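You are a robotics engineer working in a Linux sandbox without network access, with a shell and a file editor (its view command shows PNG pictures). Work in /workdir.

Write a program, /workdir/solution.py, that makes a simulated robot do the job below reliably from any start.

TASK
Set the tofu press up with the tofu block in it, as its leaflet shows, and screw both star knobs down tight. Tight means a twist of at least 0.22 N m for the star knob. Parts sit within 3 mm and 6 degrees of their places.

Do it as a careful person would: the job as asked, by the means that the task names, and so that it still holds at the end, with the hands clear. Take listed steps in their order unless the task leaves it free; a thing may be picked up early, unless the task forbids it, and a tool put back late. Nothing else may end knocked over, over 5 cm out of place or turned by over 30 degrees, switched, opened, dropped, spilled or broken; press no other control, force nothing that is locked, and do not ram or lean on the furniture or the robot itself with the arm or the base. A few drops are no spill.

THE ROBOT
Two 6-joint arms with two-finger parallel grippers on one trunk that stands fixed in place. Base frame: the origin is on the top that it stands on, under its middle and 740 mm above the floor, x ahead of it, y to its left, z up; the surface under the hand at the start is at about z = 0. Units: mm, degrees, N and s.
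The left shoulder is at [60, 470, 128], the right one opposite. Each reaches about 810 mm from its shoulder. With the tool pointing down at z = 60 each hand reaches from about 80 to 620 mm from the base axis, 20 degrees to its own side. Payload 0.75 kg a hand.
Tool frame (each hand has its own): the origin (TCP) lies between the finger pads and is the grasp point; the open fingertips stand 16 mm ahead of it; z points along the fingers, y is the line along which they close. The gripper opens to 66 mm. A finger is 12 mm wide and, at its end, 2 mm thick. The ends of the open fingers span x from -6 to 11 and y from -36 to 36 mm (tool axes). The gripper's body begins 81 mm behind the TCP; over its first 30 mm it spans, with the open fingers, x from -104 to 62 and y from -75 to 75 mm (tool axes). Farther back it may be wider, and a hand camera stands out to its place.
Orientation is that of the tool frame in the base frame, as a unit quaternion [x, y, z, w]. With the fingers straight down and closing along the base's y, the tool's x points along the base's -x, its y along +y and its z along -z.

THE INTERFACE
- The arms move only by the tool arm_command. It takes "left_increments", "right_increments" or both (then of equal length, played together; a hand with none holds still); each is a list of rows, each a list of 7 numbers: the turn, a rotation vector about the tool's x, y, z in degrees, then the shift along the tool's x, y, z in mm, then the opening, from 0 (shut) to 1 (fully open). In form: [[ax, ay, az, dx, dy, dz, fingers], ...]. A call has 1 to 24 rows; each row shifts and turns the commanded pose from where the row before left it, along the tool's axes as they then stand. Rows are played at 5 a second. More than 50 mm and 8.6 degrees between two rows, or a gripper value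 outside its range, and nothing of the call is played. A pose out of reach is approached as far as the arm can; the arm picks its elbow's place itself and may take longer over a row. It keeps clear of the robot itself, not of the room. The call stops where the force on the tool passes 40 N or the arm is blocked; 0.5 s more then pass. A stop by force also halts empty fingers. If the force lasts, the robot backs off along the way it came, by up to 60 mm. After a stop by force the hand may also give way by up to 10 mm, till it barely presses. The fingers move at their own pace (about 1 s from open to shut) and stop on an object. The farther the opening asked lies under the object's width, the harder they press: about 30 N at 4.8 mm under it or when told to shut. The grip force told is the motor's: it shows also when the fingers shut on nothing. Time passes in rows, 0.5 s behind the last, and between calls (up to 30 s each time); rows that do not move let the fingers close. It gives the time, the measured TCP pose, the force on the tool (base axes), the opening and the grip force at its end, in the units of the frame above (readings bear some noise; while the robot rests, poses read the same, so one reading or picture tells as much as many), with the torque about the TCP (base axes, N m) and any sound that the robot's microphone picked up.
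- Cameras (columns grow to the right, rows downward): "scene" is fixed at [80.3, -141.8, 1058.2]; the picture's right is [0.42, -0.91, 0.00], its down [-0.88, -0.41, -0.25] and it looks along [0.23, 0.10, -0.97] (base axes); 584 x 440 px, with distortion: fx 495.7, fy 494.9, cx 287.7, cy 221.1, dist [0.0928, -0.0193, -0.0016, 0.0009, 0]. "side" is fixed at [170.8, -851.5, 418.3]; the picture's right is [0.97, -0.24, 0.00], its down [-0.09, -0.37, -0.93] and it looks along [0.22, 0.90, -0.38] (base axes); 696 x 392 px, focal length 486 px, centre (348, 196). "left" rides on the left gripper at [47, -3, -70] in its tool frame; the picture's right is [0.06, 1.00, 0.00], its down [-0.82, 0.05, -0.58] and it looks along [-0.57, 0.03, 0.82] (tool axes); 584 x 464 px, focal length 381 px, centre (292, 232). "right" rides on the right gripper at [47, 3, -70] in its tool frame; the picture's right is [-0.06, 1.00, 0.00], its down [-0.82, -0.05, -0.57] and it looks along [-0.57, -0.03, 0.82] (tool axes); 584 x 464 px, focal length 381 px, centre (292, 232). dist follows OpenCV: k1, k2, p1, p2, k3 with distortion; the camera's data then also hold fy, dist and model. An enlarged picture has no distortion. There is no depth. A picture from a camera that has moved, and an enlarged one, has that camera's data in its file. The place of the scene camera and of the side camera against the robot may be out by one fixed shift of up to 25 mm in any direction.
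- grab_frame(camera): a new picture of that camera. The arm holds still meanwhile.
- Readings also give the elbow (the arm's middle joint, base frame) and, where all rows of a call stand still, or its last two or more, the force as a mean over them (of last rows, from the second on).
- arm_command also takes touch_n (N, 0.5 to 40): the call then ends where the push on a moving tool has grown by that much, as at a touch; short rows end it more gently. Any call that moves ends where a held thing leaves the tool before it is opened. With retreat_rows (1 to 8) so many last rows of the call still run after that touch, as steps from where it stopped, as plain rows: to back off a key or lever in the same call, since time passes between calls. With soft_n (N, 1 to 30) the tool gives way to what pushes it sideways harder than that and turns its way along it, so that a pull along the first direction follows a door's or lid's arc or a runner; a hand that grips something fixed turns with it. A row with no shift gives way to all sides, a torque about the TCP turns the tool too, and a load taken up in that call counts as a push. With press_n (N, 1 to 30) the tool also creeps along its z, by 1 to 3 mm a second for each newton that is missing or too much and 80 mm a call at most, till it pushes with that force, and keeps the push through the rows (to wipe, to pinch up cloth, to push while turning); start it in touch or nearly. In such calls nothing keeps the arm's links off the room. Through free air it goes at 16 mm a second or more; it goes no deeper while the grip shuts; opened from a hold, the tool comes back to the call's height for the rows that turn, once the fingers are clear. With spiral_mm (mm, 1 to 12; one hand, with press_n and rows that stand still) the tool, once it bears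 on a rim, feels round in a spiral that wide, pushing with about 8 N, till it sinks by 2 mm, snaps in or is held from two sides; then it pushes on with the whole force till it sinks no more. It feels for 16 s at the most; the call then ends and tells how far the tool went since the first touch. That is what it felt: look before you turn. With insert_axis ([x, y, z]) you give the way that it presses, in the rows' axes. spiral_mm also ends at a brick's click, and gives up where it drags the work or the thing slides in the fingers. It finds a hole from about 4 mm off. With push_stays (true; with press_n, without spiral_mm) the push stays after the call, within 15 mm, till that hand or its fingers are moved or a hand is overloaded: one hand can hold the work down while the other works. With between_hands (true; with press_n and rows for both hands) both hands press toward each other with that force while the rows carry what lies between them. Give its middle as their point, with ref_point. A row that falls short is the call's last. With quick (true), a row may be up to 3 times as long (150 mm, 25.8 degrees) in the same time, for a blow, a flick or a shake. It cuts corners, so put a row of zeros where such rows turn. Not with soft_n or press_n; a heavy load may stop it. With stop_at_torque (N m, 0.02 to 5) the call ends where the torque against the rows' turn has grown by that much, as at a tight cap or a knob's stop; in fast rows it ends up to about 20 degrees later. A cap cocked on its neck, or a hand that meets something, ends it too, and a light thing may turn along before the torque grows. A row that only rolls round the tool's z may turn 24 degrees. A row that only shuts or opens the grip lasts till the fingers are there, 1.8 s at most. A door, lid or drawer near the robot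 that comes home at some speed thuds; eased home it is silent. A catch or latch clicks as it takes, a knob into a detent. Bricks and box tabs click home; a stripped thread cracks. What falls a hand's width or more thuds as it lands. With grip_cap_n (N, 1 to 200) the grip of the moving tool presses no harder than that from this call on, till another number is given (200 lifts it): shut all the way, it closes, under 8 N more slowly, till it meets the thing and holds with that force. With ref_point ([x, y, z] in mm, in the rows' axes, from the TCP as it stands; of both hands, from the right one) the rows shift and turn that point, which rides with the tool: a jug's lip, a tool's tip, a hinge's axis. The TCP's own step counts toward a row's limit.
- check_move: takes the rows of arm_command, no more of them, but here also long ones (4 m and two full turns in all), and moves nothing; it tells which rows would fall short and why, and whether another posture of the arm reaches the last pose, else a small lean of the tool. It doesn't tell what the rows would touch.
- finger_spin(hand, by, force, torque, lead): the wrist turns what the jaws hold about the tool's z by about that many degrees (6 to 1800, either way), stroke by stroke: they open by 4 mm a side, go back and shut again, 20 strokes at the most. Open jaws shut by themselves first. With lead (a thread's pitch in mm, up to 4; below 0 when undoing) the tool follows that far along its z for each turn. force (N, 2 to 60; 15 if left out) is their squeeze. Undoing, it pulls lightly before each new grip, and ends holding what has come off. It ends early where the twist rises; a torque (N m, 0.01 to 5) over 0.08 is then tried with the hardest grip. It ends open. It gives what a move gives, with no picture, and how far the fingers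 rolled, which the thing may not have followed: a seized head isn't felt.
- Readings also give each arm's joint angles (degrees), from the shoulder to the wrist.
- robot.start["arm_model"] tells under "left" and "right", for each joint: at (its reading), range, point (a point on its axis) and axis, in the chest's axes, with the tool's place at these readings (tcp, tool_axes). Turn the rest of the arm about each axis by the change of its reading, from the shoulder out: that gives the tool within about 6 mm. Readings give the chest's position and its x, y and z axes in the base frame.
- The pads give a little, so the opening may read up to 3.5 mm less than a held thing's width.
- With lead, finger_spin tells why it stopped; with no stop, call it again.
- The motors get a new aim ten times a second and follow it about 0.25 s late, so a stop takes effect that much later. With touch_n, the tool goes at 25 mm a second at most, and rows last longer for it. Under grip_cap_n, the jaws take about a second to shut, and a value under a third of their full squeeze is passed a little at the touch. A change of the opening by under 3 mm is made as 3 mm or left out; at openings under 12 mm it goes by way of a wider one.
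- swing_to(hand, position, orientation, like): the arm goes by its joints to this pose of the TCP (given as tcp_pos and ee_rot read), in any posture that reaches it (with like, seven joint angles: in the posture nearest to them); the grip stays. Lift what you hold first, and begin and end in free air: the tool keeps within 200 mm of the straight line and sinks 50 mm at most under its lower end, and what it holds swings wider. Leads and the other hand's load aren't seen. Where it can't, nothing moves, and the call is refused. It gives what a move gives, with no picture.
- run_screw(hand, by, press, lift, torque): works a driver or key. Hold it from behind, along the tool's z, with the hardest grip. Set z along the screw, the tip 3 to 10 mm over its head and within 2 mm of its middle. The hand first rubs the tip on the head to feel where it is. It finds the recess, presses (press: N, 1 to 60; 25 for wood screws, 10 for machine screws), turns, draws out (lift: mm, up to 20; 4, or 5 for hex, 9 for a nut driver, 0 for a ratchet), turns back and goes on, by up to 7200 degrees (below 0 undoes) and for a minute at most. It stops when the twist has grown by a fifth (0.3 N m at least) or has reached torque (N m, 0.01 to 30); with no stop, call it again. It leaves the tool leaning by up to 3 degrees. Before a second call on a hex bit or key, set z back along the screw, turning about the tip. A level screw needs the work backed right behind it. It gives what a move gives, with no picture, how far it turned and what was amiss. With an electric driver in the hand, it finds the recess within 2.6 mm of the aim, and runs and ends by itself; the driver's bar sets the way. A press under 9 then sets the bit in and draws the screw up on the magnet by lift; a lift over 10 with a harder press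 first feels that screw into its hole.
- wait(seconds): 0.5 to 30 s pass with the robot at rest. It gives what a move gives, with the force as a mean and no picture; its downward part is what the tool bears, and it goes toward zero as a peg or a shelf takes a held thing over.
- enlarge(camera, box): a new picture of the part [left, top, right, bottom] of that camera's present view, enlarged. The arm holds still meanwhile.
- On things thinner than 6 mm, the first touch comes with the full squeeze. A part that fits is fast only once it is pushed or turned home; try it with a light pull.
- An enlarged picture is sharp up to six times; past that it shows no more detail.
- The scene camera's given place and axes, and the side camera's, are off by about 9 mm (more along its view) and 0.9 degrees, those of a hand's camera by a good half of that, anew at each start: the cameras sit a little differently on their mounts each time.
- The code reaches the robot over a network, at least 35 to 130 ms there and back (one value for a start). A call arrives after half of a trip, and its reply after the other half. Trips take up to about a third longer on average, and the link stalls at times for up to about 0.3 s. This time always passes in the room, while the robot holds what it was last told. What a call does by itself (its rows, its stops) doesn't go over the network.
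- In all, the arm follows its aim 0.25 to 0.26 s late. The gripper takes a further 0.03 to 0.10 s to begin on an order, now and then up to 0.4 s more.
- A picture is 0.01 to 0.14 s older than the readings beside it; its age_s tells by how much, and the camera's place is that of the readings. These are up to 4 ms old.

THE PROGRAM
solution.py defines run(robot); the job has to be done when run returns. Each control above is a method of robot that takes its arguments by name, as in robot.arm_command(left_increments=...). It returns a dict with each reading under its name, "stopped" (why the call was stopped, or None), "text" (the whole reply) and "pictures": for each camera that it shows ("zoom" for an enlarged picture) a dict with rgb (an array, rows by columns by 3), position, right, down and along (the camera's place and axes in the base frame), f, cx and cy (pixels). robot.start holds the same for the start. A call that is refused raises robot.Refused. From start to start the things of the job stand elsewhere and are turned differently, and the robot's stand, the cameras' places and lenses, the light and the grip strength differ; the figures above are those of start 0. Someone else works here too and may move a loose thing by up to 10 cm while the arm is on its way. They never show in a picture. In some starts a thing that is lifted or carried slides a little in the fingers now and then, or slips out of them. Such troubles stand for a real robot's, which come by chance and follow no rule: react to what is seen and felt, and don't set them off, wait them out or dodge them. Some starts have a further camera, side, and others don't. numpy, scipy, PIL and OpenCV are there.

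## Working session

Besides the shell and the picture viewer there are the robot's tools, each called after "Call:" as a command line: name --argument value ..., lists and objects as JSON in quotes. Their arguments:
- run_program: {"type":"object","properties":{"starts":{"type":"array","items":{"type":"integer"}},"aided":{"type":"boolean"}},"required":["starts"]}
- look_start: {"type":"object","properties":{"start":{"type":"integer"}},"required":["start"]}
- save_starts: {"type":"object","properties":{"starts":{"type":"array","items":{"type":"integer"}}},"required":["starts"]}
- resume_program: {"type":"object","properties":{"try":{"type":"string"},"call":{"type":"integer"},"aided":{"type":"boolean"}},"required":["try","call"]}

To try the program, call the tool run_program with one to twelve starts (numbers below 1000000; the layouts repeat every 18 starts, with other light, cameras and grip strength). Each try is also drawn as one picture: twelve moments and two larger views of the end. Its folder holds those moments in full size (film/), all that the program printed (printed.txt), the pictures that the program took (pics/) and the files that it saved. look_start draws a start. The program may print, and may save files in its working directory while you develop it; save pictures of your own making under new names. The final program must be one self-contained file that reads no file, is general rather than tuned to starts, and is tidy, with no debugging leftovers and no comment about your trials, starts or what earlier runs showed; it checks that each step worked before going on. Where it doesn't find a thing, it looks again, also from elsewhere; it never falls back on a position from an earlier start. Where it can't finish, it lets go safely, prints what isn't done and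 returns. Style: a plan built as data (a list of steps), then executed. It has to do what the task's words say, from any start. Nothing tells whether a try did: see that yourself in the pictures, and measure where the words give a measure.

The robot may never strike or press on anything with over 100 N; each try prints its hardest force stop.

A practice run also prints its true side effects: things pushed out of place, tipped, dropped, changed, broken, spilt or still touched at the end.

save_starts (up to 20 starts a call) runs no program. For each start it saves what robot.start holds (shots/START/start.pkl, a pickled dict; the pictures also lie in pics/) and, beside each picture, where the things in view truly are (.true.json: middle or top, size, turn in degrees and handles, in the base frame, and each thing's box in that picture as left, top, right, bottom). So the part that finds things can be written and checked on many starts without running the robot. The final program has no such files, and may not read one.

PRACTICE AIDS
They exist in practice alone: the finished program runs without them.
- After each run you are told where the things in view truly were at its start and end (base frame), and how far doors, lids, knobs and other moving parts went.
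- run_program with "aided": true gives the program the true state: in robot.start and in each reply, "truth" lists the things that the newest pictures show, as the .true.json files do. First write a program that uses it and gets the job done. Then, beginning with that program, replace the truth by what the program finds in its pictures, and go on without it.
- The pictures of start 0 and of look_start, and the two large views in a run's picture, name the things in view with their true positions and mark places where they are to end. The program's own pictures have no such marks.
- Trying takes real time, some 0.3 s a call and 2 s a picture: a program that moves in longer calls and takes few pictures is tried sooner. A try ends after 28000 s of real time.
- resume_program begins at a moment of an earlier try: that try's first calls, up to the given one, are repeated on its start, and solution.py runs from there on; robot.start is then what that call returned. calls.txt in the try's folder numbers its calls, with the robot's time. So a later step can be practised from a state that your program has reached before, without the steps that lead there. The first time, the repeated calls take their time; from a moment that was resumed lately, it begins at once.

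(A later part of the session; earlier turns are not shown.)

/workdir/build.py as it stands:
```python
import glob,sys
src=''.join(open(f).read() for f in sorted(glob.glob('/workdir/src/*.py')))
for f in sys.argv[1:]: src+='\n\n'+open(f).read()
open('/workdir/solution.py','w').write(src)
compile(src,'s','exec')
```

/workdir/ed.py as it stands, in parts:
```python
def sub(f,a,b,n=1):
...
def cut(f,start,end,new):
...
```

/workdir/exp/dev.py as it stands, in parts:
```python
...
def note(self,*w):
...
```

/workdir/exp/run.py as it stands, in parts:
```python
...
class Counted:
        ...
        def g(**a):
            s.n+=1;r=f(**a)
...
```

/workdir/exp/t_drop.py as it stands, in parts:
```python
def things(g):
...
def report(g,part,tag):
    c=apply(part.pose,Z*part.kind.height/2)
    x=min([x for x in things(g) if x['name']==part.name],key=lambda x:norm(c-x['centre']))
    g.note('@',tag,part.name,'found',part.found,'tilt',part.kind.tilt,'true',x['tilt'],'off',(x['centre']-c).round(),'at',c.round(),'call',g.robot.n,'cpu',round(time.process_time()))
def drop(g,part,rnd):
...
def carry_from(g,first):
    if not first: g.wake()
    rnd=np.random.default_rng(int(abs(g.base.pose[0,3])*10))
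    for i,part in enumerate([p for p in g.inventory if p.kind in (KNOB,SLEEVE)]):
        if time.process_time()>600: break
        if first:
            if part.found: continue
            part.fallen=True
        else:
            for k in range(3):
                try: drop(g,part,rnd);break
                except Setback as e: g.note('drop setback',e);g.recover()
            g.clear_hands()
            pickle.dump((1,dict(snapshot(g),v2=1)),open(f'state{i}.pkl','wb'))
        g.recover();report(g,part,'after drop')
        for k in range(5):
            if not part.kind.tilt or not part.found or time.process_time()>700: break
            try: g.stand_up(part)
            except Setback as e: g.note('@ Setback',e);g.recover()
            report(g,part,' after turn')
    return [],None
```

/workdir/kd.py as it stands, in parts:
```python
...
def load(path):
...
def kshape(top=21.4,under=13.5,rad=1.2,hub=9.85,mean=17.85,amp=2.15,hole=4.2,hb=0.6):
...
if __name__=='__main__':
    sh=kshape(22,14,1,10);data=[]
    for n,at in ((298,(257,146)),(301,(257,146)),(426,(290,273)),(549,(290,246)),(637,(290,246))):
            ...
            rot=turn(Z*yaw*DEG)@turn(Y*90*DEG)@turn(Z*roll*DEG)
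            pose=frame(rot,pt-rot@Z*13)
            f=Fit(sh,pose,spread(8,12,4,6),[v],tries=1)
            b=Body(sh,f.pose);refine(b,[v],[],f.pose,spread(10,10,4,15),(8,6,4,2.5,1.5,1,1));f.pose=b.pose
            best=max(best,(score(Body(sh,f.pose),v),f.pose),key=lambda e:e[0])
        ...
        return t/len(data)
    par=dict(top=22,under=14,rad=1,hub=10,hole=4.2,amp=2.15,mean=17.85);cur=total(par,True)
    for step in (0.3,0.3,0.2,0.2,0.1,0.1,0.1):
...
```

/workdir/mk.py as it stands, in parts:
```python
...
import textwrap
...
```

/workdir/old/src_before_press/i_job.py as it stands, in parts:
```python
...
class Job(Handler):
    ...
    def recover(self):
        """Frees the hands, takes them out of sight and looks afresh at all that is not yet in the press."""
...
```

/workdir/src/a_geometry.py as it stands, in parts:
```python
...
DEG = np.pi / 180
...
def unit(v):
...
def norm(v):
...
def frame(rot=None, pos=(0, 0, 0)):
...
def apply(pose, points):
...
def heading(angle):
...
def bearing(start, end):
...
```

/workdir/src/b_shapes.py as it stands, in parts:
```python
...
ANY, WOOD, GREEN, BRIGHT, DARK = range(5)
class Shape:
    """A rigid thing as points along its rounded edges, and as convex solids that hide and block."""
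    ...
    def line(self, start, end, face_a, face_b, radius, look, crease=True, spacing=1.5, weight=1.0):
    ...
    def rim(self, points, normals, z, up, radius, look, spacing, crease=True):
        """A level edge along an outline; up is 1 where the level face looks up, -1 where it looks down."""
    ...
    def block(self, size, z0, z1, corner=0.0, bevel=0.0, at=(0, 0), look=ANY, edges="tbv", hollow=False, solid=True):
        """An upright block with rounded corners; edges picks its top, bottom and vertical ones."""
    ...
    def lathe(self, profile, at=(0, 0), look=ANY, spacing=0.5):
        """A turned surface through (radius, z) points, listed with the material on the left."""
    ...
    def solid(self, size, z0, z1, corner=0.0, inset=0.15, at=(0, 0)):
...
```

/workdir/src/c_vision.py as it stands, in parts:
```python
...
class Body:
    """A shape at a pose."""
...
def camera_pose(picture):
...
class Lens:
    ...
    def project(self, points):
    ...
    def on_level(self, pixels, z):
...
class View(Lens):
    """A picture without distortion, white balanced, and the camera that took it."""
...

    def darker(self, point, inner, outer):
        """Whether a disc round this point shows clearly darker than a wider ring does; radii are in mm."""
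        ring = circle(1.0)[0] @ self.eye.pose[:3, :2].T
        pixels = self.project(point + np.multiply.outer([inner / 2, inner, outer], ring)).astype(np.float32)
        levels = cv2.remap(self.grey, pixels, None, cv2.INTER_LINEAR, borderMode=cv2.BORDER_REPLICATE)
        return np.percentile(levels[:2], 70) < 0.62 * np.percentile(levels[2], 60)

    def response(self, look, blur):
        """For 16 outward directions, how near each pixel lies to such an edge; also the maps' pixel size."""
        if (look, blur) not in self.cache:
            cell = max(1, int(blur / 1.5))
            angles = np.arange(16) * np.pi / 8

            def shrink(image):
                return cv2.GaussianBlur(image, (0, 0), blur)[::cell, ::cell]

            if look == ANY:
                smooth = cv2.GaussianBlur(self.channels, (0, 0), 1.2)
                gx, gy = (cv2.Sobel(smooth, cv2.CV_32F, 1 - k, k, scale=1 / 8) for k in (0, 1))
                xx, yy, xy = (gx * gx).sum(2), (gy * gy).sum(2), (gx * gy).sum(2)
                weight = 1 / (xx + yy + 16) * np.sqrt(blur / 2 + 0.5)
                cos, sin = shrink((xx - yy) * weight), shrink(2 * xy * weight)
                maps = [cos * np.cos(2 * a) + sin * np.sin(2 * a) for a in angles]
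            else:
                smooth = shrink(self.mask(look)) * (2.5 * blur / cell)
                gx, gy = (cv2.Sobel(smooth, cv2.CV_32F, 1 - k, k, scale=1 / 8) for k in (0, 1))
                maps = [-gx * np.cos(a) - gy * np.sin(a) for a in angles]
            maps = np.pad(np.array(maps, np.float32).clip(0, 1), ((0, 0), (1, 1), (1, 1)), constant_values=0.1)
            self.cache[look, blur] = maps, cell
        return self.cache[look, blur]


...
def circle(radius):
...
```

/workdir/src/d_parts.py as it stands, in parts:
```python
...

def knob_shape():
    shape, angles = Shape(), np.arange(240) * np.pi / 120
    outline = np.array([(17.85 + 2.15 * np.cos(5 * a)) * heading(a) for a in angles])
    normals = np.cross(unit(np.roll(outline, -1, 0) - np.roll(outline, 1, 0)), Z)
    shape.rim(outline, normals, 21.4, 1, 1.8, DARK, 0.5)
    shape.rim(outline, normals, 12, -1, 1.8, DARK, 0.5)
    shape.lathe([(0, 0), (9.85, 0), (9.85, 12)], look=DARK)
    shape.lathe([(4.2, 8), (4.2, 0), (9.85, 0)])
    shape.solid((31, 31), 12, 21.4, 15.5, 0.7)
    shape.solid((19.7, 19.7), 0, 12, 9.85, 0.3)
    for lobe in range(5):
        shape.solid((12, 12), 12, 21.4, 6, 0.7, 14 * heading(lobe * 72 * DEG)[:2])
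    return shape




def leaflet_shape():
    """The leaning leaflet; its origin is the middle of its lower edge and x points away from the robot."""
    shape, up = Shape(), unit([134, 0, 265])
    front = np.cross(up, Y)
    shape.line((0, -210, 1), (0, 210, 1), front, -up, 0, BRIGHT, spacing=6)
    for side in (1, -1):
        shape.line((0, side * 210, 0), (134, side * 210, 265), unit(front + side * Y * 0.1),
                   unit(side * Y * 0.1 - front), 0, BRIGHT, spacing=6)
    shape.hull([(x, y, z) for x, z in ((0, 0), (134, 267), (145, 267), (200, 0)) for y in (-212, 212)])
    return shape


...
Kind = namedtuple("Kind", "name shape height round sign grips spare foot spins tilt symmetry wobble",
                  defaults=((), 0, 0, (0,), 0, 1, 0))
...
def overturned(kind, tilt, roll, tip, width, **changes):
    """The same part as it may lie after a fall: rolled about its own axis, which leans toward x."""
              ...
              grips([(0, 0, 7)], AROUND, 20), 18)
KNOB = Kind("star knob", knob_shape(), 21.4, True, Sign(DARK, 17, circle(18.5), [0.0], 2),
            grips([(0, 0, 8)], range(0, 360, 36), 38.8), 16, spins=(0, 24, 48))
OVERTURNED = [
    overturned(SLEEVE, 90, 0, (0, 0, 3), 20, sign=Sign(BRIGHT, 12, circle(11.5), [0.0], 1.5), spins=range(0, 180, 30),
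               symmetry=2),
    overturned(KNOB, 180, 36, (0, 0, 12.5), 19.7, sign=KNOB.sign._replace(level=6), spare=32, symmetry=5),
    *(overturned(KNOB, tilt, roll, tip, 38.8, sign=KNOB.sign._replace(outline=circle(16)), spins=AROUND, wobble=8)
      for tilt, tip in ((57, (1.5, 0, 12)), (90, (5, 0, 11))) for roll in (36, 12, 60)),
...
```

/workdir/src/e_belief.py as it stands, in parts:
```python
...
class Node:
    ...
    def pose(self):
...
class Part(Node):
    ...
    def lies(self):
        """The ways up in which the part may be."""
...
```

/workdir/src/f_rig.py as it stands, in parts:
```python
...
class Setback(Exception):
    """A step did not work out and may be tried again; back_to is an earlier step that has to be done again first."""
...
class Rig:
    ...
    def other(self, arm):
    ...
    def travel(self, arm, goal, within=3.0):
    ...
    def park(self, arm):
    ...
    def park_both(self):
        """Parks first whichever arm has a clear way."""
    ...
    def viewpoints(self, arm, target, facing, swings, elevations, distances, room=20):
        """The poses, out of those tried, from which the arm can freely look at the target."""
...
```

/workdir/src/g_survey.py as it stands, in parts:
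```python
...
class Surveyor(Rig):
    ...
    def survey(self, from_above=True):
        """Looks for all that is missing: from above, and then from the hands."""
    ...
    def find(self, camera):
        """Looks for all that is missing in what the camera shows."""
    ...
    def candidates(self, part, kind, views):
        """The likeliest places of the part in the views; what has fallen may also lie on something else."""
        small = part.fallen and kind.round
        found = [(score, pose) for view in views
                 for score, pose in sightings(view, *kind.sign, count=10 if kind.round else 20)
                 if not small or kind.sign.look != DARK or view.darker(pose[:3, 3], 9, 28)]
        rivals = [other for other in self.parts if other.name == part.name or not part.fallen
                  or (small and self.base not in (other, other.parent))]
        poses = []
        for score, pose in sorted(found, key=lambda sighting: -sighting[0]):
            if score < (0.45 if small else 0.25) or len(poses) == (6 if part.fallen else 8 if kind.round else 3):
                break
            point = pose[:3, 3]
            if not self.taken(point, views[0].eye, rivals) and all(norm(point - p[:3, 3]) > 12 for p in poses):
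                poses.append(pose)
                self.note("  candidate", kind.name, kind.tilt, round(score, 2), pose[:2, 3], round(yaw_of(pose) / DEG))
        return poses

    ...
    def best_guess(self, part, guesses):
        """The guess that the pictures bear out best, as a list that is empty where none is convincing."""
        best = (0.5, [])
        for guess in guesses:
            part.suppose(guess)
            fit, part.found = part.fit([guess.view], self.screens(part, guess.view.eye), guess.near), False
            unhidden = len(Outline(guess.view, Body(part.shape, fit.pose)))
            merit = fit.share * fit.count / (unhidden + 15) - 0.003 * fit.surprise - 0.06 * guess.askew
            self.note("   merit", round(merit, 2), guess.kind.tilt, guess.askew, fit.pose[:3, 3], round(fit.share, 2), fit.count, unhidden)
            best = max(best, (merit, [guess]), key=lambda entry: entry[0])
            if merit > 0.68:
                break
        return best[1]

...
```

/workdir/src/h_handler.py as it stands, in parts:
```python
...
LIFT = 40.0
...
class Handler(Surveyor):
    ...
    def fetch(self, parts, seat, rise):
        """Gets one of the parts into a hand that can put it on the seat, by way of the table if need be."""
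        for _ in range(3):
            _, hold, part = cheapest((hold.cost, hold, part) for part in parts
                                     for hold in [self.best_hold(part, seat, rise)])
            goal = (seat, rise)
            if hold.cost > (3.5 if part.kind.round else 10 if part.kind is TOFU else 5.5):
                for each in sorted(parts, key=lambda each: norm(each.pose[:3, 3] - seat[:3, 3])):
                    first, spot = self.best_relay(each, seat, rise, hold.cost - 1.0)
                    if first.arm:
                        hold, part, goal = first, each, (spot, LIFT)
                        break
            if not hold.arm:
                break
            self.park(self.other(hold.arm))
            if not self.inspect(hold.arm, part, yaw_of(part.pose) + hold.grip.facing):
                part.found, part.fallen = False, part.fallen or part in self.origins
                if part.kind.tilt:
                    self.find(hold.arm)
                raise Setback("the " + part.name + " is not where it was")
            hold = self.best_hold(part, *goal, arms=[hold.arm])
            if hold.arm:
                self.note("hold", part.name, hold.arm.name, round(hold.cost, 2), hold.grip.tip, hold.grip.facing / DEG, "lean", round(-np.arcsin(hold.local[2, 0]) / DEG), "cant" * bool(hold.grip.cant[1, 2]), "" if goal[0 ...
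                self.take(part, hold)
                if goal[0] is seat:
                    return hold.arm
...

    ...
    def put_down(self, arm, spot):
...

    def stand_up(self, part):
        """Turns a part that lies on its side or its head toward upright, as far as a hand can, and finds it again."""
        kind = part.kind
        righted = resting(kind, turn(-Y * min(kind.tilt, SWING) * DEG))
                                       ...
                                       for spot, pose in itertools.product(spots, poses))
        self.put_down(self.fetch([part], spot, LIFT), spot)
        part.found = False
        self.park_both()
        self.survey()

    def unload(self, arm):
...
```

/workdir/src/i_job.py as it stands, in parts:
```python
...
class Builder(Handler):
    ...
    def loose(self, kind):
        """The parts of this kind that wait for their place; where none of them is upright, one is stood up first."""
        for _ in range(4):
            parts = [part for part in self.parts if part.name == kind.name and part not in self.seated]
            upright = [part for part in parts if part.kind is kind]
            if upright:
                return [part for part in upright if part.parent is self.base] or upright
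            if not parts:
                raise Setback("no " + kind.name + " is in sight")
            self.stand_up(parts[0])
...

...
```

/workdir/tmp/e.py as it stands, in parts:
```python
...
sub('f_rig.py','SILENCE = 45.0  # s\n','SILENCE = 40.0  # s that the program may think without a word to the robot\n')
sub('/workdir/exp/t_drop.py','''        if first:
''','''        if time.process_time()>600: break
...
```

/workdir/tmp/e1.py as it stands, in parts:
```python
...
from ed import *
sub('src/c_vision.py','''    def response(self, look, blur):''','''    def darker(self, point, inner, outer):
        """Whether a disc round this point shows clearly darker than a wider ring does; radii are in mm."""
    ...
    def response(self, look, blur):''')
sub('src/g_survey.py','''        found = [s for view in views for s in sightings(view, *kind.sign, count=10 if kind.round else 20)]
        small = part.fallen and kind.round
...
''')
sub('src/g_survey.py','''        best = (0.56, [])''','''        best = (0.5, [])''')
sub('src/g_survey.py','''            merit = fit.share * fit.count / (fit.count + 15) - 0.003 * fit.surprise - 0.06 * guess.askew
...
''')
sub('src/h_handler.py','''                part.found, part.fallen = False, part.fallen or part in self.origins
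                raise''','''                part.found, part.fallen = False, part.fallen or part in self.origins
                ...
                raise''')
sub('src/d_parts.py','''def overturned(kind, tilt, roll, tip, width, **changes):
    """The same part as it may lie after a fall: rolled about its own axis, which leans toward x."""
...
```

View /workdir/tmp/s.png

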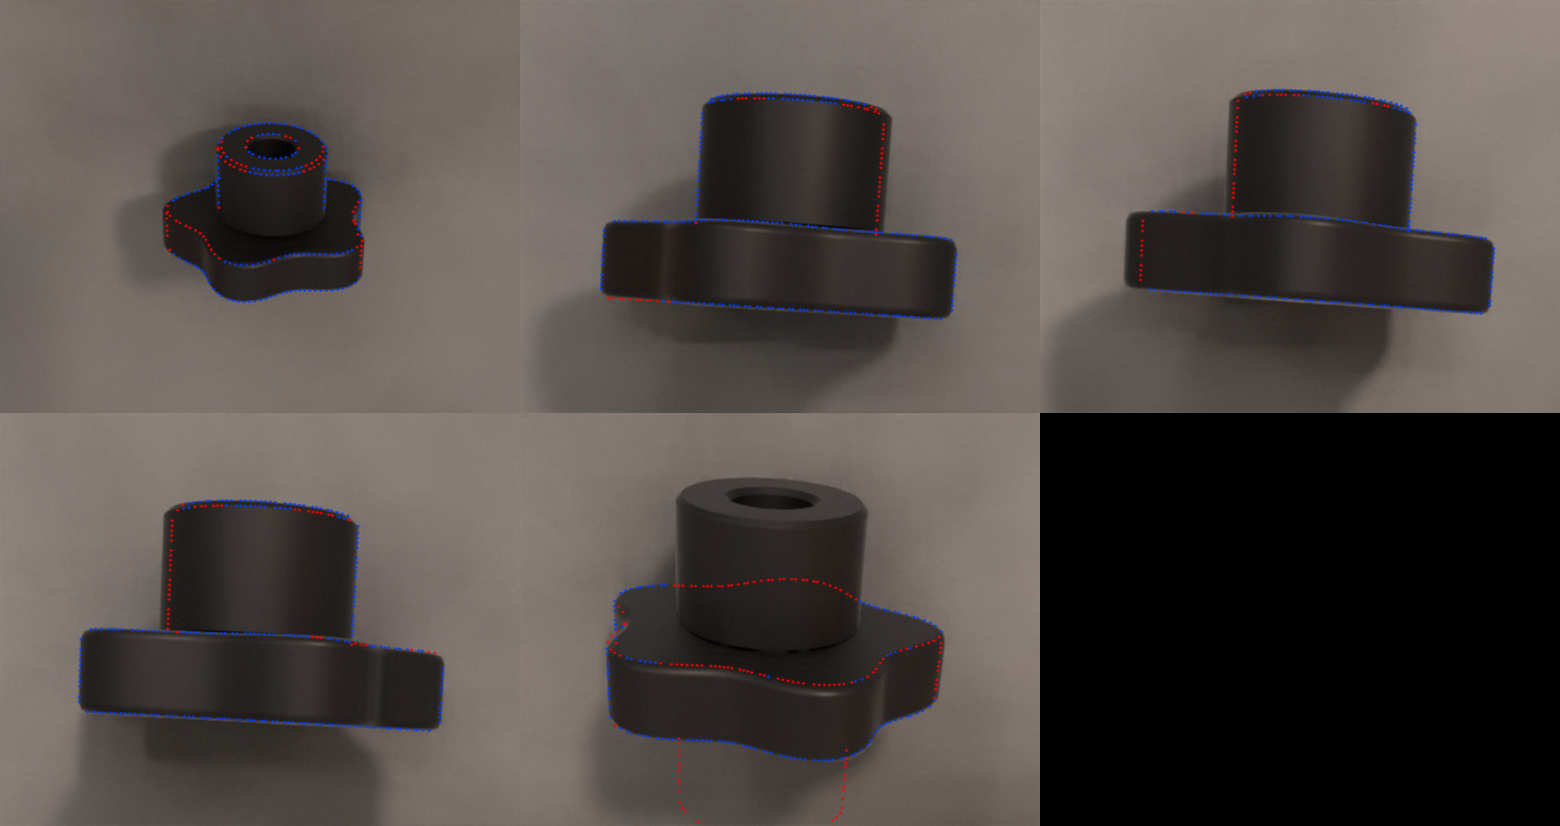

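```bash
cd /workdir && grep -h "grip star\|grip spacer" runs/084_*/printed.txt | awk '{print $2,$4}' | sort | uniq -c | tr '\n' ';'; grep -h -A8 '"name": "star knob"' shots/*/pics/000_scene.true.json 2>/dev/null | head -12; python3 - <<'E'
import json,glob
f=sorted(glob.glob('/workdir/shots/*/**/*scene*.true.json',recursive=True))[0];t=json.load(open(f));t=t['things'] if isinstance(t,dict) else t
print([x for x in t if 'knob' in x['name']][0])
s=open('/workdir/kd.py').read()
s=s.replace("kshape(22,14,1,10)","kshape(22,13.8,1,10.5)").replace("under=14,rad=1,hub=10,","under=13.8,rad=1,hub=10.5,")
s=s.replace("            pose=frame(rot,pt-rot@Z*13)\n","            pose=frame(rot,pt-rot@Z*13)\n            if v.project(pose[:3,3])[1]>v.project(pt)[1]-8: continue\n")
open('/workdir/kd.py','w').write(s)
E
python3 kd.py
```

```text
      1 spacer 18.0;      2 spacer 18.2;      2 spacer 18.3;      1 spacer 18.4;      1 spacer 18.6;      2 spacer 18.7;      4 spacer 18.8;      1 spacer 18.9;      2 spacer 19.0;      1 star 17.5;      1 star 17.7;      1 star 17.9;      4 star 18.6;      1 star 20.2;      3 star 35.2;      5 star 35.3;      9 star 35.4;      1 star 36.1;      1 star 36.4;      1 star 36.5;      1 star 36.6;      1 star 36.8;      2 star 36.9;{"time_s": 0.0, "things": [{"name": "press base", "centre": [406.0, 10.0, 66.0], "size": [224.0, 140.0, 133.0], "yaw": -83.0, "tilt": 0, "foot_top_z": [0.0, 133.0], "box": [235, 150, 348, 239]}, {"name": "drip pan", "centre": [366.0, 241.0, 11.0], "size": [140.0, 104.0, 22.0], "yaw": -105.0, "tilt": 0, "foot_top_z": [0.0, 22.0], "box": [150, 131, 221, 173]}, {"name": "draining grid", "centre": [153.0, 69.0, 19.0], "size": [128.0, 88.0, 38.0], "yaw": -53.0, "tilt": 0, "foot_top_z": [0.0, 38.0], "box": [180, 260, 248, 313]}, {"name":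 "tofu block", "centre": [410.0, 428.0, 25.0], "size": [98.0, 56.0, 42.0], "yaw": -78.0, "tilt": 0, "foot_top_z": [4.0, 46.0], "box": [95, 95, 150, 134]}, {"name": "pressing board", "centre": [441.0, -236.0, 17.0], "size": [216.0, 80.0, 34.0], "yaw": -85.0, "tilt": 0, "foot_top_z": [0.0, 34.0], "box": [347, 193, 418, 236]}, {"name": "steel collar", "centre": [252.0, -123.0, 4.0], "size": [30.0, 29.0, 8.0], "yaw": 68.0, "tilt": 0, "foot_top_z": [0.0, 8.0], "box": [309, 276, 324, 290]}, {"name": "spacer sleeve", "centre": [647.0, -235.0, 12.0], "size": [20.0, 19.0, 24.0], "yaw": -127.0, "tilt": 0, "foot_top_z": [0.0, 24.0], "box": [429, 139, 441, 152]}, {"name": "steel collar", "centre": [179.0, -302.0, 4.0], "size": [30.0, 29.0, 8.0], "yaw": -48.0, "tilt": 0, "foot_top_z": [0.0, 8.0], "box": [374, 344, 390, 361]}, {"name": "spacer sleeve", "centre": [275.0, -51.0, 12.0], "size": [20.0, 19.0, 24.0], "yaw": -139.0, "tilt": 0, "foot_top_z": [0.0, 24.0], "box": [285, 252, 295, 263]}, {"name": "star knob", "centre": [323.0, -210.0, 11.0], "size": [38.0, 37.0, 21.0], "yaw": -86.0, "tilt": 0, "foot_top_z": [0.0, 21.0], "box": [359, 262, 377, 278]}, {"name": "star knob", "centre": [381.0, -415.0, 11.0], "size": [38.0, 37.0, 21.0], "yaw": -90.0, "tilt": 0, "foot_top_z": [0.0, 21.0]}, {"name": "tofu press leaflet", "centre": [613.0, 43.0, 133.0], "size": [420.0, 193.0, 265.0], "yaw": -90.0, "tilt": 0, "foot_top_z": [0.0, 265.0], "box": [215, -4, 446, 184]}]}
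--
{"time_s": 0.0, "things": [{"name": "press base", "centre": [393.0, -30.0, 66.0], "size": [224.0, 140.0, 133.0], "yaw": 100.0, "tilt": 0, "foot_top_z": [0.0, 133.0], "box": [257, 101, 361, 173]}, {"name": "drip pan", "centre": [151.0, 35.0, 11.0], "size": [140.0, 104.0, 22.0], "yaw": -79.0, "tilt": 0, "foot_top_z": [0.0, 22.0], "box": [246, 208, 314, 263]}, {"name": "draining grid", "centre": [286.0, 256.0, 19.0], "size": [128.0, 88.0, 38.0], "yaw": -64.0, "tilt": 0, "foot_top_z": [0.0, 38.0], "box": [155, 151, 220, 207]}, {"name": "tofu block", "centre": [447.0, 409.0, 25.0], "size": [98.0, 56.0, 42.0], "yaw": -65.0, "tilt": 0, "foot_top_z": [4.0, 46.0], "box": [96, 88, 150, 131]}, {"name": "pressing board", "centre": [454.0, -301.0, 17.0], "size": [216.0, 80.0, 34.0], "yaw": 92.0, "tilt": 0, "foot_top_z": [0.0, 34.0], "box": [374, 96, 469, 132]}, {"name": "steel collar", "centre": [267.0, -81.0, 4.0], "size": [30.0, 29.0, 8.0], "yaw": -26.0, "tilt": 0, "foot_top_z": [0.0, 8.0], "box": [324, 182, 336, 195]}, {"name": "spacer sleeve", "centre": [246.0, 53.0, 12.0], "size": [20.0, 19.0, 24.0], "yaw": 87.0, "tilt": 0, "foot_top_z": [0.0, 24.0], "box": [269, 190, 277, 200]}, {"name": "steel collar", "centre": [372.0, -348.0, 4.0], "size": [30.0, 29.0, 8.0], "yaw": 158.0, "tilt": 0, "foot_top_z": [0.0, 8.0], "box": [435, 141, 449, 154]}, {"name": "spacer sleeve", "centre": [96.0, -200.0, 12.0], "size": [20.0, 19.0, 24.0], "yaw": -141.0, "tilt": 0, "foot_top_z": [0.0, 24.0], "box": [378, 255, 389, 265]}, {"name": "star knob", "centre": [189.0, -349.0, 11.0], "size": [38.0, 37.0, 21.0], "yaw": -107.0, "tilt": 0, "foot_top_z": [0.0, 21.0], "box": [439, 213, 457, 229]}, {"name": "star knob", "centre": [348.0, -231.0, 11.0], "size": [38.0, 37.0, 21.0], "yaw": -116.0, "tilt": 0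, "foot_top_z": [0.0, 21.0], "box": [385, 147, 402, 163]}, {"name": "tofu press leaflet", "centre": [609.0, 53.0, 133.0], "size": [420.0, 193.0, 265.0], "yaw": -92.0, "tilt": 0, "foot_top_z": [0.0, 265.0], "box": [174, -3, 375, 94]}, {"name": "tofu dish", "centre": [447.0, 409.0, 5.0], "size": [125.0, 115.0, 9.0], "yaw": -65.0, "tilt": 0, "foot_top_z": [0.0, 9.0], "box": [94, 85, 155, 143]}]}
--
{"time_s": 0.0, "things": [{"name": "press base", "centre": [223.0, 10.0, 66.0], "size": [224.0, 140.0, 133.0], "yaw": 76.0, "tilt": 0, "foot_top_z": [0.0, 133.0], "box": [232, 162, 348, 250]}, {"name": "drip pan", "centre": [278.0, 260.0, 11.0], "size": [140.0, 104.0, 22.0], "yaw": 179.0, "tilt": 0, "foot_top_z": [0.0, 22.0], "box": [154, 142, 210, 204]}, {"name": "draining grid", "centre": [74.0, 250.0, 19.0], "size": [128.0, 88.0, 38.0], "yaw": 145.0, "tilt": 0, "foot_top_z": [0.0, 38.0], "box": [137, 227, 209, 296]}, {"name": "tofu block", "centre": [269.0, 453.0, 25.0], "size": [98.0, 56.0, 42.0], "yaw": -120.0, "tilt": 0, "foot_top_z": [4.0, 46.0], "box": [66, 142, 122, 191]}, {"name": "pressing board", "centre": [399.0, -330.0, 17.0], "size": [216.0, 80.0, 34.0], "yaw": -12.0, "tilt": 0, "foot_top_z": [0.0, 34.0], "box": [416, 101, 472, 194]}, {"name": "steel collar", "centre": [199.0, -269.0, 4.0], "size": [30.0, 29.0, 8.0], "yaw": 71.0, "tilt": 0, "foot_top_z": [0.0, 8.0], "box": [409, 219, 424, 233]}, {"name": "spacer sleeve", "centre": [168.0, -316.0, 12.0], "size": [20.0, 19.0, 24.0], "yaw": 62.0, "tilt": 0, "foot_top_z": [0.0, 24.0], "box": [434, 234, 446, 247]}, {"name": "steel collar", "centre": [33.0, -185.0, 4.0], "size": [30.0, 29.0, 8.0], "yaw": -155.0, "tilt": 0, "foot_top_z": [0.0, 8.0], "box": [368, 290, 384, 305]}, {"name": "spacer sleeve", "centre": [88.0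, -115.0, 12.0], "size": [20.0, 19.0, 24.0], "yaw": 42.0, "tilt": 0, "foot_top_z": [0.0, 24.0], "box": [339, 262, 349, 274]}, {"name": "star knob", "centre": [355.0, -88.0, 11.0], "size": [38.0, 37.0, 21.0], "yaw": 87.0, "tilt": 0, "foot_top_z": [0.0, 21.0], "box": [330, 145, 347, 162]}, {"name": "star knob", "centre": [206.0, -454.0, 11.0], "size": [38.0, 37.0, 21.0], "yaw": 139.0, "tilt": 0, "foot_top_z": [0.0, 21.0], "box": [496, 219, 515, 237]}, {"name": "tofu dish", "centre": [269.0, 453.0, 5.0], "size": [125.0, 115.0, 9.0], "yaw": -120.0, "tilt": 0, "foot_top_z": [0.0, 9.0], "box": [62, 139, 133, 201]}, {"name": "light switch rocker", "centre": [634.0, 450.0, 453.0], "handles": [[634.0, 450.0, 433.0]], "moves": "turns", "axis": [0.0, -1.0, 0.0], "pivot": [635.0, 450.0, 453.0], "now": 7.0, "shut_open": [-7.0, 7.0]}]}
--
{"time_s": 0.0, "things": [{"name": "press base", "centre": [254.0, 87.0, 66.0], "size": [224.0, 140.0, 133.0], "yaw": 98.0, "tilt": 0, "foot_top_z": [0.0, 133.0], "box": [227, 186, 338, 282]}, {"name": "drip pan", "centre": [440.0, 309.0, 11.0], "size": [140.0, 104.0, 22.0], "yaw": 91.0, "tilt": 0, "foot_top_z": [0.0, 22.0], "box": [231, 116, 297, 158]}, {"name": "draining grid", "centre": [237.0, 286.0, 19.0], "size": [128.0, 88.0, 38.0], "yaw": 180.0, "tilt": 0, "foot_top_z": [0.0, 38.0], "box": [185, 161, 248, 219]}, {"name": "tofu block", "centre": [320.0, 487.0, 25.0], "size": [98.0, 56.0, 42.0], "yaw": -102.0, "tilt": 0, "foot_top_z": [4.0, 46.0], "box": [164, 114, 200, 138]}, {"name": "pressing board", "centre": [435.0, -205.0, 17.0], "size": [216.0, 80.0, 34.0], "yaw": -94.0, "tilt": 0, "foot_top_z": [0.0, 34.0], "box": [382, 220, 475, 300]}, {"name": "steel collar", "centre": [121.0, -14.0, 4.0], "size": [30.0, 29.0, 8.0], "yaw": -79.0, "tilt":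 0, "foot_top_z": [0.0, 8.0], "box": [271, 296, 284, 309]}, {"name": "spacer sleeve", "centre": [423.0, 170.0, 12.0], "size": [20.0, 19.0, 24.0], "yaw": -65.0, "tilt": 0, "foot_top_z": [0.0, 24.0], "box": [297, 158, 305, 170]}, {"name": "steel collar", "centre": [239.0, -76.0, 4.0], "size": [30.0, 29.0, 8.0], "yaw": 72.0, "tilt": 0, "foot_top_z": [0.0, 8.0], "box": [324, 275, 338, 289]}, {"name": "spacer sleeve", "centre": [255.0, -203.0, 12.0], "size": [20.0, 19.0, 24.0], "yaw": 39.0, "tilt": 0, "foot_top_z": [0.0, 24.0], "box": [374, 306, 385, 317]}, {"name": "star knob", "centre": [325.0, -291.0, 11.0], "size": [38.0, 37.0, 21.0], "yaw": 112.0, "tilt": 0, "foot_top_z": [0.0, 21.0]}, {"name": "star knob", "centre": [425.0, 45.0, 11.0], "size": [38.0, 37.0, 21.0], "yaw": 177.0, "tilt": 0, "foot_top_z": [0.0, 21.0], "box": [334, 187, 343, 199]}, {"name": "tofu press leaflet", "centre": [624.0, 93.0, 133.0], "size": [420.0, 193.0, 265.0], "yaw": -92.0, "tilt": 0, "foot_top_z": [0.0, 265.0], "box": [297, -5, 490, 206]}, {"name": "tofu dish", "centre": [320.0, 487.0, 5.0], "size": [125.0, 115.0, 9.0], "yaw": -102.0, "tilt": 0, "foot_top_z": [0.0, 9.0], "box": [152, 115, 209, 147]}]}
--
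{"time_s": 0.0, "things": [{"name": "press base", "centre": [373.0, -27.0, 66.0], "size": [224.0, 140.0, 133.0], "yaw": 179.0, "tilt": 0, "foot_top_z": [0.0, 133.0], "box": [262, 89, 340, 201]}, {"name": "drip pan", "centre": [408.0, 230.0, 11.0], "size": [140.0, 104.0, 22.0], "yaw": -15.0, "tilt": 0, "foot_top_z": [0.0, 22.0], "box": [167, 138, 213, 197]}, {"name": "draining grid", "centre": [163.0, 209.0, 19.0], "size": [128.0, 88.0, 38.0], "yaw": -108.0, "tilt": 0, "foot_top_z": [0.0, 38.0], "box": [200, 243, 257, 283]}, {"name": "tofu block", "centre": [248.0, 422.0, 25.0], "size": [98.0, 56.0, 42.0], "yaw": -90.0, "tilt": 0, "foot_top_z": [4.0, 46.0], "box": [138, 237, 149, 246]}, {"name": "pressing board", "centre": [258.0, -328.0, 17.0], "size": [216.0, 80.0, 34.0], "yaw": 55.0, "tilt": 0, "foot_top_z": [0.0, 34.0], "box": [384, 125, 484, 182]}, {"name": "steel collar", "centre": [423.0, -317.0, 4.0], "size": [30.0, 29.0, 8.0], "yaw": 90.0, "tilt": 0, "foot_top_z": [0.0, 8.0]}, {"name": "spacer sleeve", "centre": [180.0, 64.0, 12.0], "size": [20.0, 19.0, 24.0], "yaw": 35.0, "tilt": 0, "foot_top_z": [0.0, 24.0], "box": [282, 231, 291, 241]}, {"name": "steel collar", "centre": [430.0, -173.0, 4.0], "size": [30.0, 29.0, 8.0], "yaw": 19.0, "tilt": 0, "foot_top_z": [0.0, 8.0], "box": [340, 104, 352, 117]}, {"name": "spacer sleeve", "centre": [230.0, -3.0, 12.0], "size": [20.0, 19.0, 24.0], "yaw": -105.0, "tilt": 0, "foot_top_z": [0.0, 24.0], "box": [303, 201, 311, 212]}, {"name": "star knob", "centre": [164.0, -16.0, 11.0], "size": [38.0, 37.0, 21.0], "yaw": 110.0, "tilt": 0, "foot_top_z": [0.0, 21.0], "box": [314, 222, 330, 239]}, {"name": "star knob", "centre": [214.0, -110.0, 11.0], "size": [38.0, 37.0, 21.0], "yaw": -126.0, "tilt": 0, "foot_top_z": [0.0, 21.0], "box":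 [345, 191, 361, 207]}, {"name": "tofu press leaflet", "centre": [622.0, 105.0, 133.0], "size": [420.0, 193.0, 265.0], "yaw": -87.0, "tilt": 0, "foot_top_z": [0.0, 265.0], "box": [76, -4, 308, 140]}, {"name": "tofu dish", "centre": [248.0, 422.0, 5.0], "size": [125.0, 115.0, 9.0], "yaw": -90.0, "tilt": 0, "foot_top_z": [0.0, 9.0], "box": [129, 231, 158, 254]}]}
--
{"time_s": 0.0, "things": [{"name": "press base", "centre": [286.0, 25.0, 66.0], "size": [224.0, 140.0, 133.0], "yaw": -7.0, "tilt": 0, "foot_top_z": [0.0, 133.0], "box": [241, 231, 340, 314]}, {"name": "drip pan", "centre": [382.0, 229.0, 11.0], "size": [140.0, 104.0, 22.0], "yaw": -120.0, "tilt": 0, "foot_top_z": [0.0, 22.0], "box": [315, 299, 383, 374]}, {"name": "draining grid", "centre": [229.0, 364.0, 19.0], "size": [128.0, 88.0, 38.0], "yaw": 81.0, "tilt": 0, "foot_top_z": [0.0, 38.0], "box": [394, 276, 461, 339]}, {"name": "tofu block", "centre": [379.0, 446.0, 25.0], "size": [98.0, 56.0, 42.0], "yaw": -80.0, "tilt": 0, "foot_top_z": [4.0, 46.0], "box": [410, 363, 464, 405]}, {"name": "pressing board", "centre": [525.0, -348.0, 17.0], "size": [216.0, 80.0, 34.0], "yaw": 168.0, "tilt": 0, "foot_top_z": [0.0, 34.0], "box": [64, 230, 155, 318]}, {"name": "steel collar", "centre": [327.0, -389.0, 4.0], "size": [30.0, 29.0, 8.0], "yaw": 176.0, "tilt": 0, "foot_top_z": [0.0, 8.0], "box": [136, 195, 149, 204]}, {"name": "spacer sleeve", "centre": [209.0, -262.0, 12.0], "size": [20.0, 19.0, 24.0], "yaw": 149.0, "tilt": 0, "foot_top_z": [0.0, 24.0], "box": [204, 176, 213, 188]}, {"name": "steel collar", "centre": [122.0, -252.0, 4.0], "size": [30.0, 29.0, 8.0], "yaw": 111.0, "tilt": 0, "foot_top_z": [0.0, 8.0], "box": [224, 153, 235, 164]}, {"name": "spacer sleeve", "centre": [185.0, -176.0, 12.0], "size": [20.0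, 19.0, 24.0], "yaw": 20.0, "tilt": 0, "foot_top_z": [0.0, 24.0], "box": [238, 184, 246, 195]}, {"name": "star knob", "centre": [283.0, -156.0, 11.0], "size": [38.0, 37.0, 21.0], "yaw": -25.0, "tilt": 0, "foot_top_z": [0.0, 21.0], "box": [222, 217, 237, 232]}, {"name": "star knob", "centre": [376.0, -225.0, 11.0], "size": [38.0, 37.0, 21.0], "yaw": -12.0, "tilt": 0, "foot_top_z": [0.0, 21.0], "box": [178, 235, 194, 251]}, {"name": "tofu press leaflet", "centre": [600.0, 92.0, 133.0], "size": [420.0, 193.0, 265.0], "yaw": -91.0, "tilt": 0, "foot_top_z": [0.0, 265.0], "box": [122, 309, 353, 446]}]}
--
{'name': 'star knob', 'centre': [323.0, -210.0, 11.0], 'size': [38.0, 37.0, 21.0], 'yaw': -86.0, 'tilt': 0, 'foot_top_z': [0.0, 21.0], 'box': [359, 262, 377, 278]}
298 0.49009138345718384 92.32713752007258 [237.19 136.94  10.23]
301 0.8134596943855286 90.5338894258318 [242.41 132.42  21.07]
426 0.8039571642875671 92.24906973205445 [268.22 262.28  15.93]
549 0.793828547000885 90.55159531330965 [269.43 239.8   17.17]
637 0.4588617980480194 91.25336611083164 [269.46 244.22  14.45]
{'top': 22, 'under': 13.8, 'rad': 0.7, 'hub': 10.5, 'hole': 4.5, 'amp': 2.15, 'mean': 18.150000000000002} 0.6908920049667359
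{'top': 22, 'under': 13.8, 'rad': 0.39999999999999997, 'hub': 10.5, 'hole': 4.8, 'amp': 2.4499999999999997, 'mean': 18.150000000000002} 0.7154840350151062
{'top': 22, 'under': 13.8, 'rad': 0.6, 'hub': 10.5, 'hole': 5.0, 'amp': 2.65, 'mean': 18.35} 0.7577221632003784
{'top': 22, 'under': 13.8, 'rad': 0.6, 'hub': 10.5, 'hole': 5.2, 'amp': 2.4499999999999997, 'mean': 18.55} 0.7683881878852844
{'top': 21.9, 'under': 13.8, 'rad': 0.7, 'hub': 10.5, 'hole': 5.2, 'amp': 2.3499999999999996, 'mean': 18.55} 0.783176600933075
{'top': 21.9, 'under': 13.8, 'rad': 0.7999999999999999, 'hub': 10.5, 'hole': 5.2, 'amp': 2.3499999999999996, 'mean': 18.650000000000002} 0.7844647765159607
{'top': 22.0, 'under': 13.8, 'rad': 0.8999999999999999, 'hub': 10.5, 'hole': 5.2, 'amp': 2.3499999999999996, 'mean': 18.650000000000002} 0.7924403309822082
```

View /workdir/tmp/s.png

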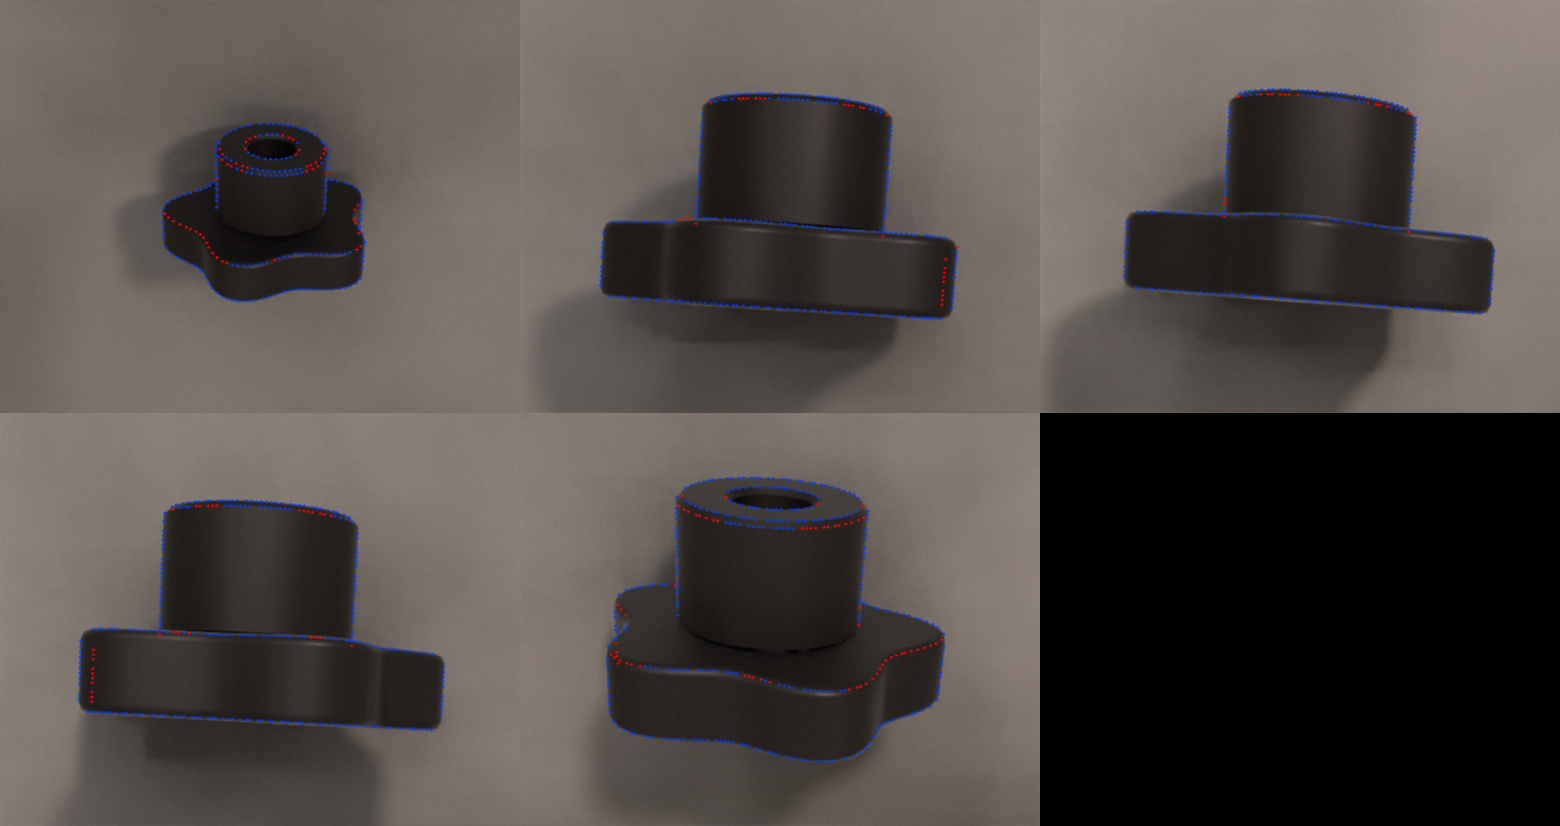

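```bash
cd /workdir && cat > tmp/e2.py <<'E'
import sys;sys.path.insert(0,'/workdir')
from ed import *
cut('d_parts.py','def knob_shape():','def leaflet_shape','''def knob_shape():
    shape, angles = Shape(), np.arange(240) * np.pi / 120
    outline = np.array([(17.8 + 2.2 * np.cos(5 * a)) * heading(a) for a in angles])
    normals = np.cross(unit(np.roll(outline, -1, 0) - np.roll(outline, 1, 0)), Z)
    shape.rim(outline, normals, 21, 1, 1, DARK, 0.5)
    shape.rim(outline, normals, 13, -1, 1, DARK, 0.5)
    for k in range(0, 240, 4):
        if np.cos(5 * angles[k]) > -0.2:
            shape.line(outline[k] + Z * 14, outline[k] + Z * 20, normals[k - 2], normals[k + 2], 0, DARK, False, 0.5)
    shape.block((20, 20), 0, 13, corner=10, bevel=0.6, look=DARK, edges="bv")
    shape.lathe([(4.2, 0.7), (4.9, 0), (10, 0)])
    shape.solid((31, 31), 13, 21, 15.5, 0.5)
    for lobe in range(5):
        shape.solid((12, 12), 13, 21, 6, 0.5, 14 * heading(lobe * 72 * DEG)[:2])
    return shape


''')
sub('d_parts.py','Kind("star knob", knob_shape(), 21.4,','Kind("star knob", knob_shape(), 21,')
sub('d_parts.py','(0, 0, 12.5), 19.7,','(0, 0, 12), 20,')
sub('d_parts.py','overturned(KNOB, tilt, roll, tip, 38.8,','overturned(KNOB, tilt, roll, tip, 38,')
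cut('c_vision.py','    def darker(self','    def response(self','''    def black_spot(self, point, inner, outer):
        """Whether a disc round this point has no colour and is clearly darker than a wider ring; radii are in mm."""
        ring = circle(1.0)[0] @ self.eye.pose[:3, :2].T
        pixels = self.project(point + np.multiply.outer([inner / 2, inner, outer], ring)).astype(np.float32)
        rings = cv2.remap(self.rgb, pixels, None, cv2.INTER_LINEAR, borderMode=cv2.BORDER_REPLICATE)
        inside = np.percentile(rings[:2], 65, axis=(0, 1))
        return inside.mean() < 0.7 * np.percentile(rings[2], 60) and np.ptp(inside) < 0.3 * inside.mean() + 4

''')
sub('g_survey.py','view.darker(','view.black_spot(')
sub('g_survey.py','best = (0.5, [])','best = (0.56, [])')
sub('g_survey.py','''            if merit > 0.68:
                break
''','')
sub('h_handler.py','''                if part.kind.tilt:
                    self.find(hold.arm)
''','')
sub('h_handler.py','''    def stand_up(self, part):
        """Turns a part that lies on its side or its head toward upright, as far as a hand can, and finds it again."""
''','''    def examine(self, part):
        """Finds out from close by which way up a fallen part lies; from far above, that is hard to tell."""
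        target = apply(part.pose, Z * part.kind.height / 2)
        for arm in sorted(self.arms, key=lambda arm: abs(norm(target - arm.shoulder) - 400)):
            self.park(self.other(arm))
            poses = self.viewpoints(arm, target, bearing(arm.shoulder, target), (0, 45, -45, 90, -90, 135, -135),
                                    (48, 62), (230, 300))
            for pose in itertools.islice(poses, 1):
                self.travel(arm, pose, within=12)
                part.found = False
                self.find(arm)
                if part.found:
                    return

    def stand_up(self, part):
        """Turns a part that lies on its side or its head toward upright, as far as a hand can."""
''')
sub('h_handler.py','''        self.put_down(self.fetch([part], spot, LIFT), spot)
        part.found = False
        self.park_both()
        self.survey()
''','''        self.put_down(self.fetch([part], spot, LIFT), spot)
''')
sub('i_job.py','''        for _ in range(4):
            parts = [part for part in self.parts if part.name == kind.name and part not in self.seated]
            upright''','''        for _ in range(4):
            parts = [part for part in self.parts if part.name == kind.name and part not in self.seated]
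            for part in parts:
                if len(part.lies()) > 1 and part.parent is not self.base:
                    self.examine(part)
            parts = [part for part in parts if part.found]
            upright''')
sub('exp/t_drop.py','''    x=min([x for x in things(g) if x['name']==part.name],key=lambda x:norm(c-x['centre']))
''','''    x=min([x for x in things(g) if x['name']==part.name],key=lambda x:norm(c-x['centre']),default=dict(tilt=None,centre=c))
''')
cut('exp/t_drop.py','        for k in range(5):','    return [],None','''        for k in range(5):
            if not part.found or time.process_time()>700: break
            try:
                g.examine(part);report(g,part,' examined')
                if not part.found: raise Setback('not seen')
                if not part.kind.tilt: break
                g.stand_up(part)
            except Setback as e: g.note('@ Setback',e);g.recover()
''')
E
python3 tmp/e2.py && cat > kt2.py <<'E'
from devlib import *
print(len(KNOB.shape.rows),[ (k.tilt,round(k.height,1)) for k in OVERTURNED])
def load(path):
    d=json.load(open(path[:-4]+'.json'));d['rgb']=cv2.imread(path)[:,:,::-1];return d
from kd import match
# black_spot on the start pictures' true knobs
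ok=[]
for f in sorted(glob.glob('shots/*/pics/000_scene.png')):
    p=load(f);v=View(p,Body(None,camera_pose(p)));t=json.load(open(f[:-4]+'.true.json'))['things']
    for x in t:
        if 'box' in x and x['name'] in('star knob','tofu dish'):
            b=x['box'];c=v.on_level(np.array([(b[0]+b[2])/2,(b[1]+b[3])/2]),17)
            if x['name']=='star knob' and min(b[2]-b[0],b[3]-b[1])>=15: ok.append((f.split('/')[1],bool(v.black_spot(c,9,28))))
print(len(ok),[o for o in ok if not o[1]])
E
python3 kt2.py
```

```text
1137 [(90, np.float64(19.7)), (180, np.float64(20.7)), (57, np.float64(35.4)), (57, np.float64(35.6)), (57, np.float64(35.5)), (90, np.float64(36.0)), (90, np.float64(37.6)), (90, np.float64(37.6))]Traceback (most recent call last):
  File "/workdir/kt2.py", line 5, in <module>
    from kd import match
ImportError: cannot import name 'match' from 'kd' (/workdir/kd.py)
```

```bash
cd /workdir && sed -i '/from kd import match/d' kt2.py && python3 kt2.py && python3 mk.py exp/t_drop.py
```

```text
1137 [(90, np.float64(19.7)), (180, np.float64(20.7)), (57, np.float64(35.4)), (57, np.float64(35.6)), (57, np.float64(35.5)), (90, np.float64(36.0)), (90, np.float64(37.6)), (90, np.float64(37.6))]
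31 []
```

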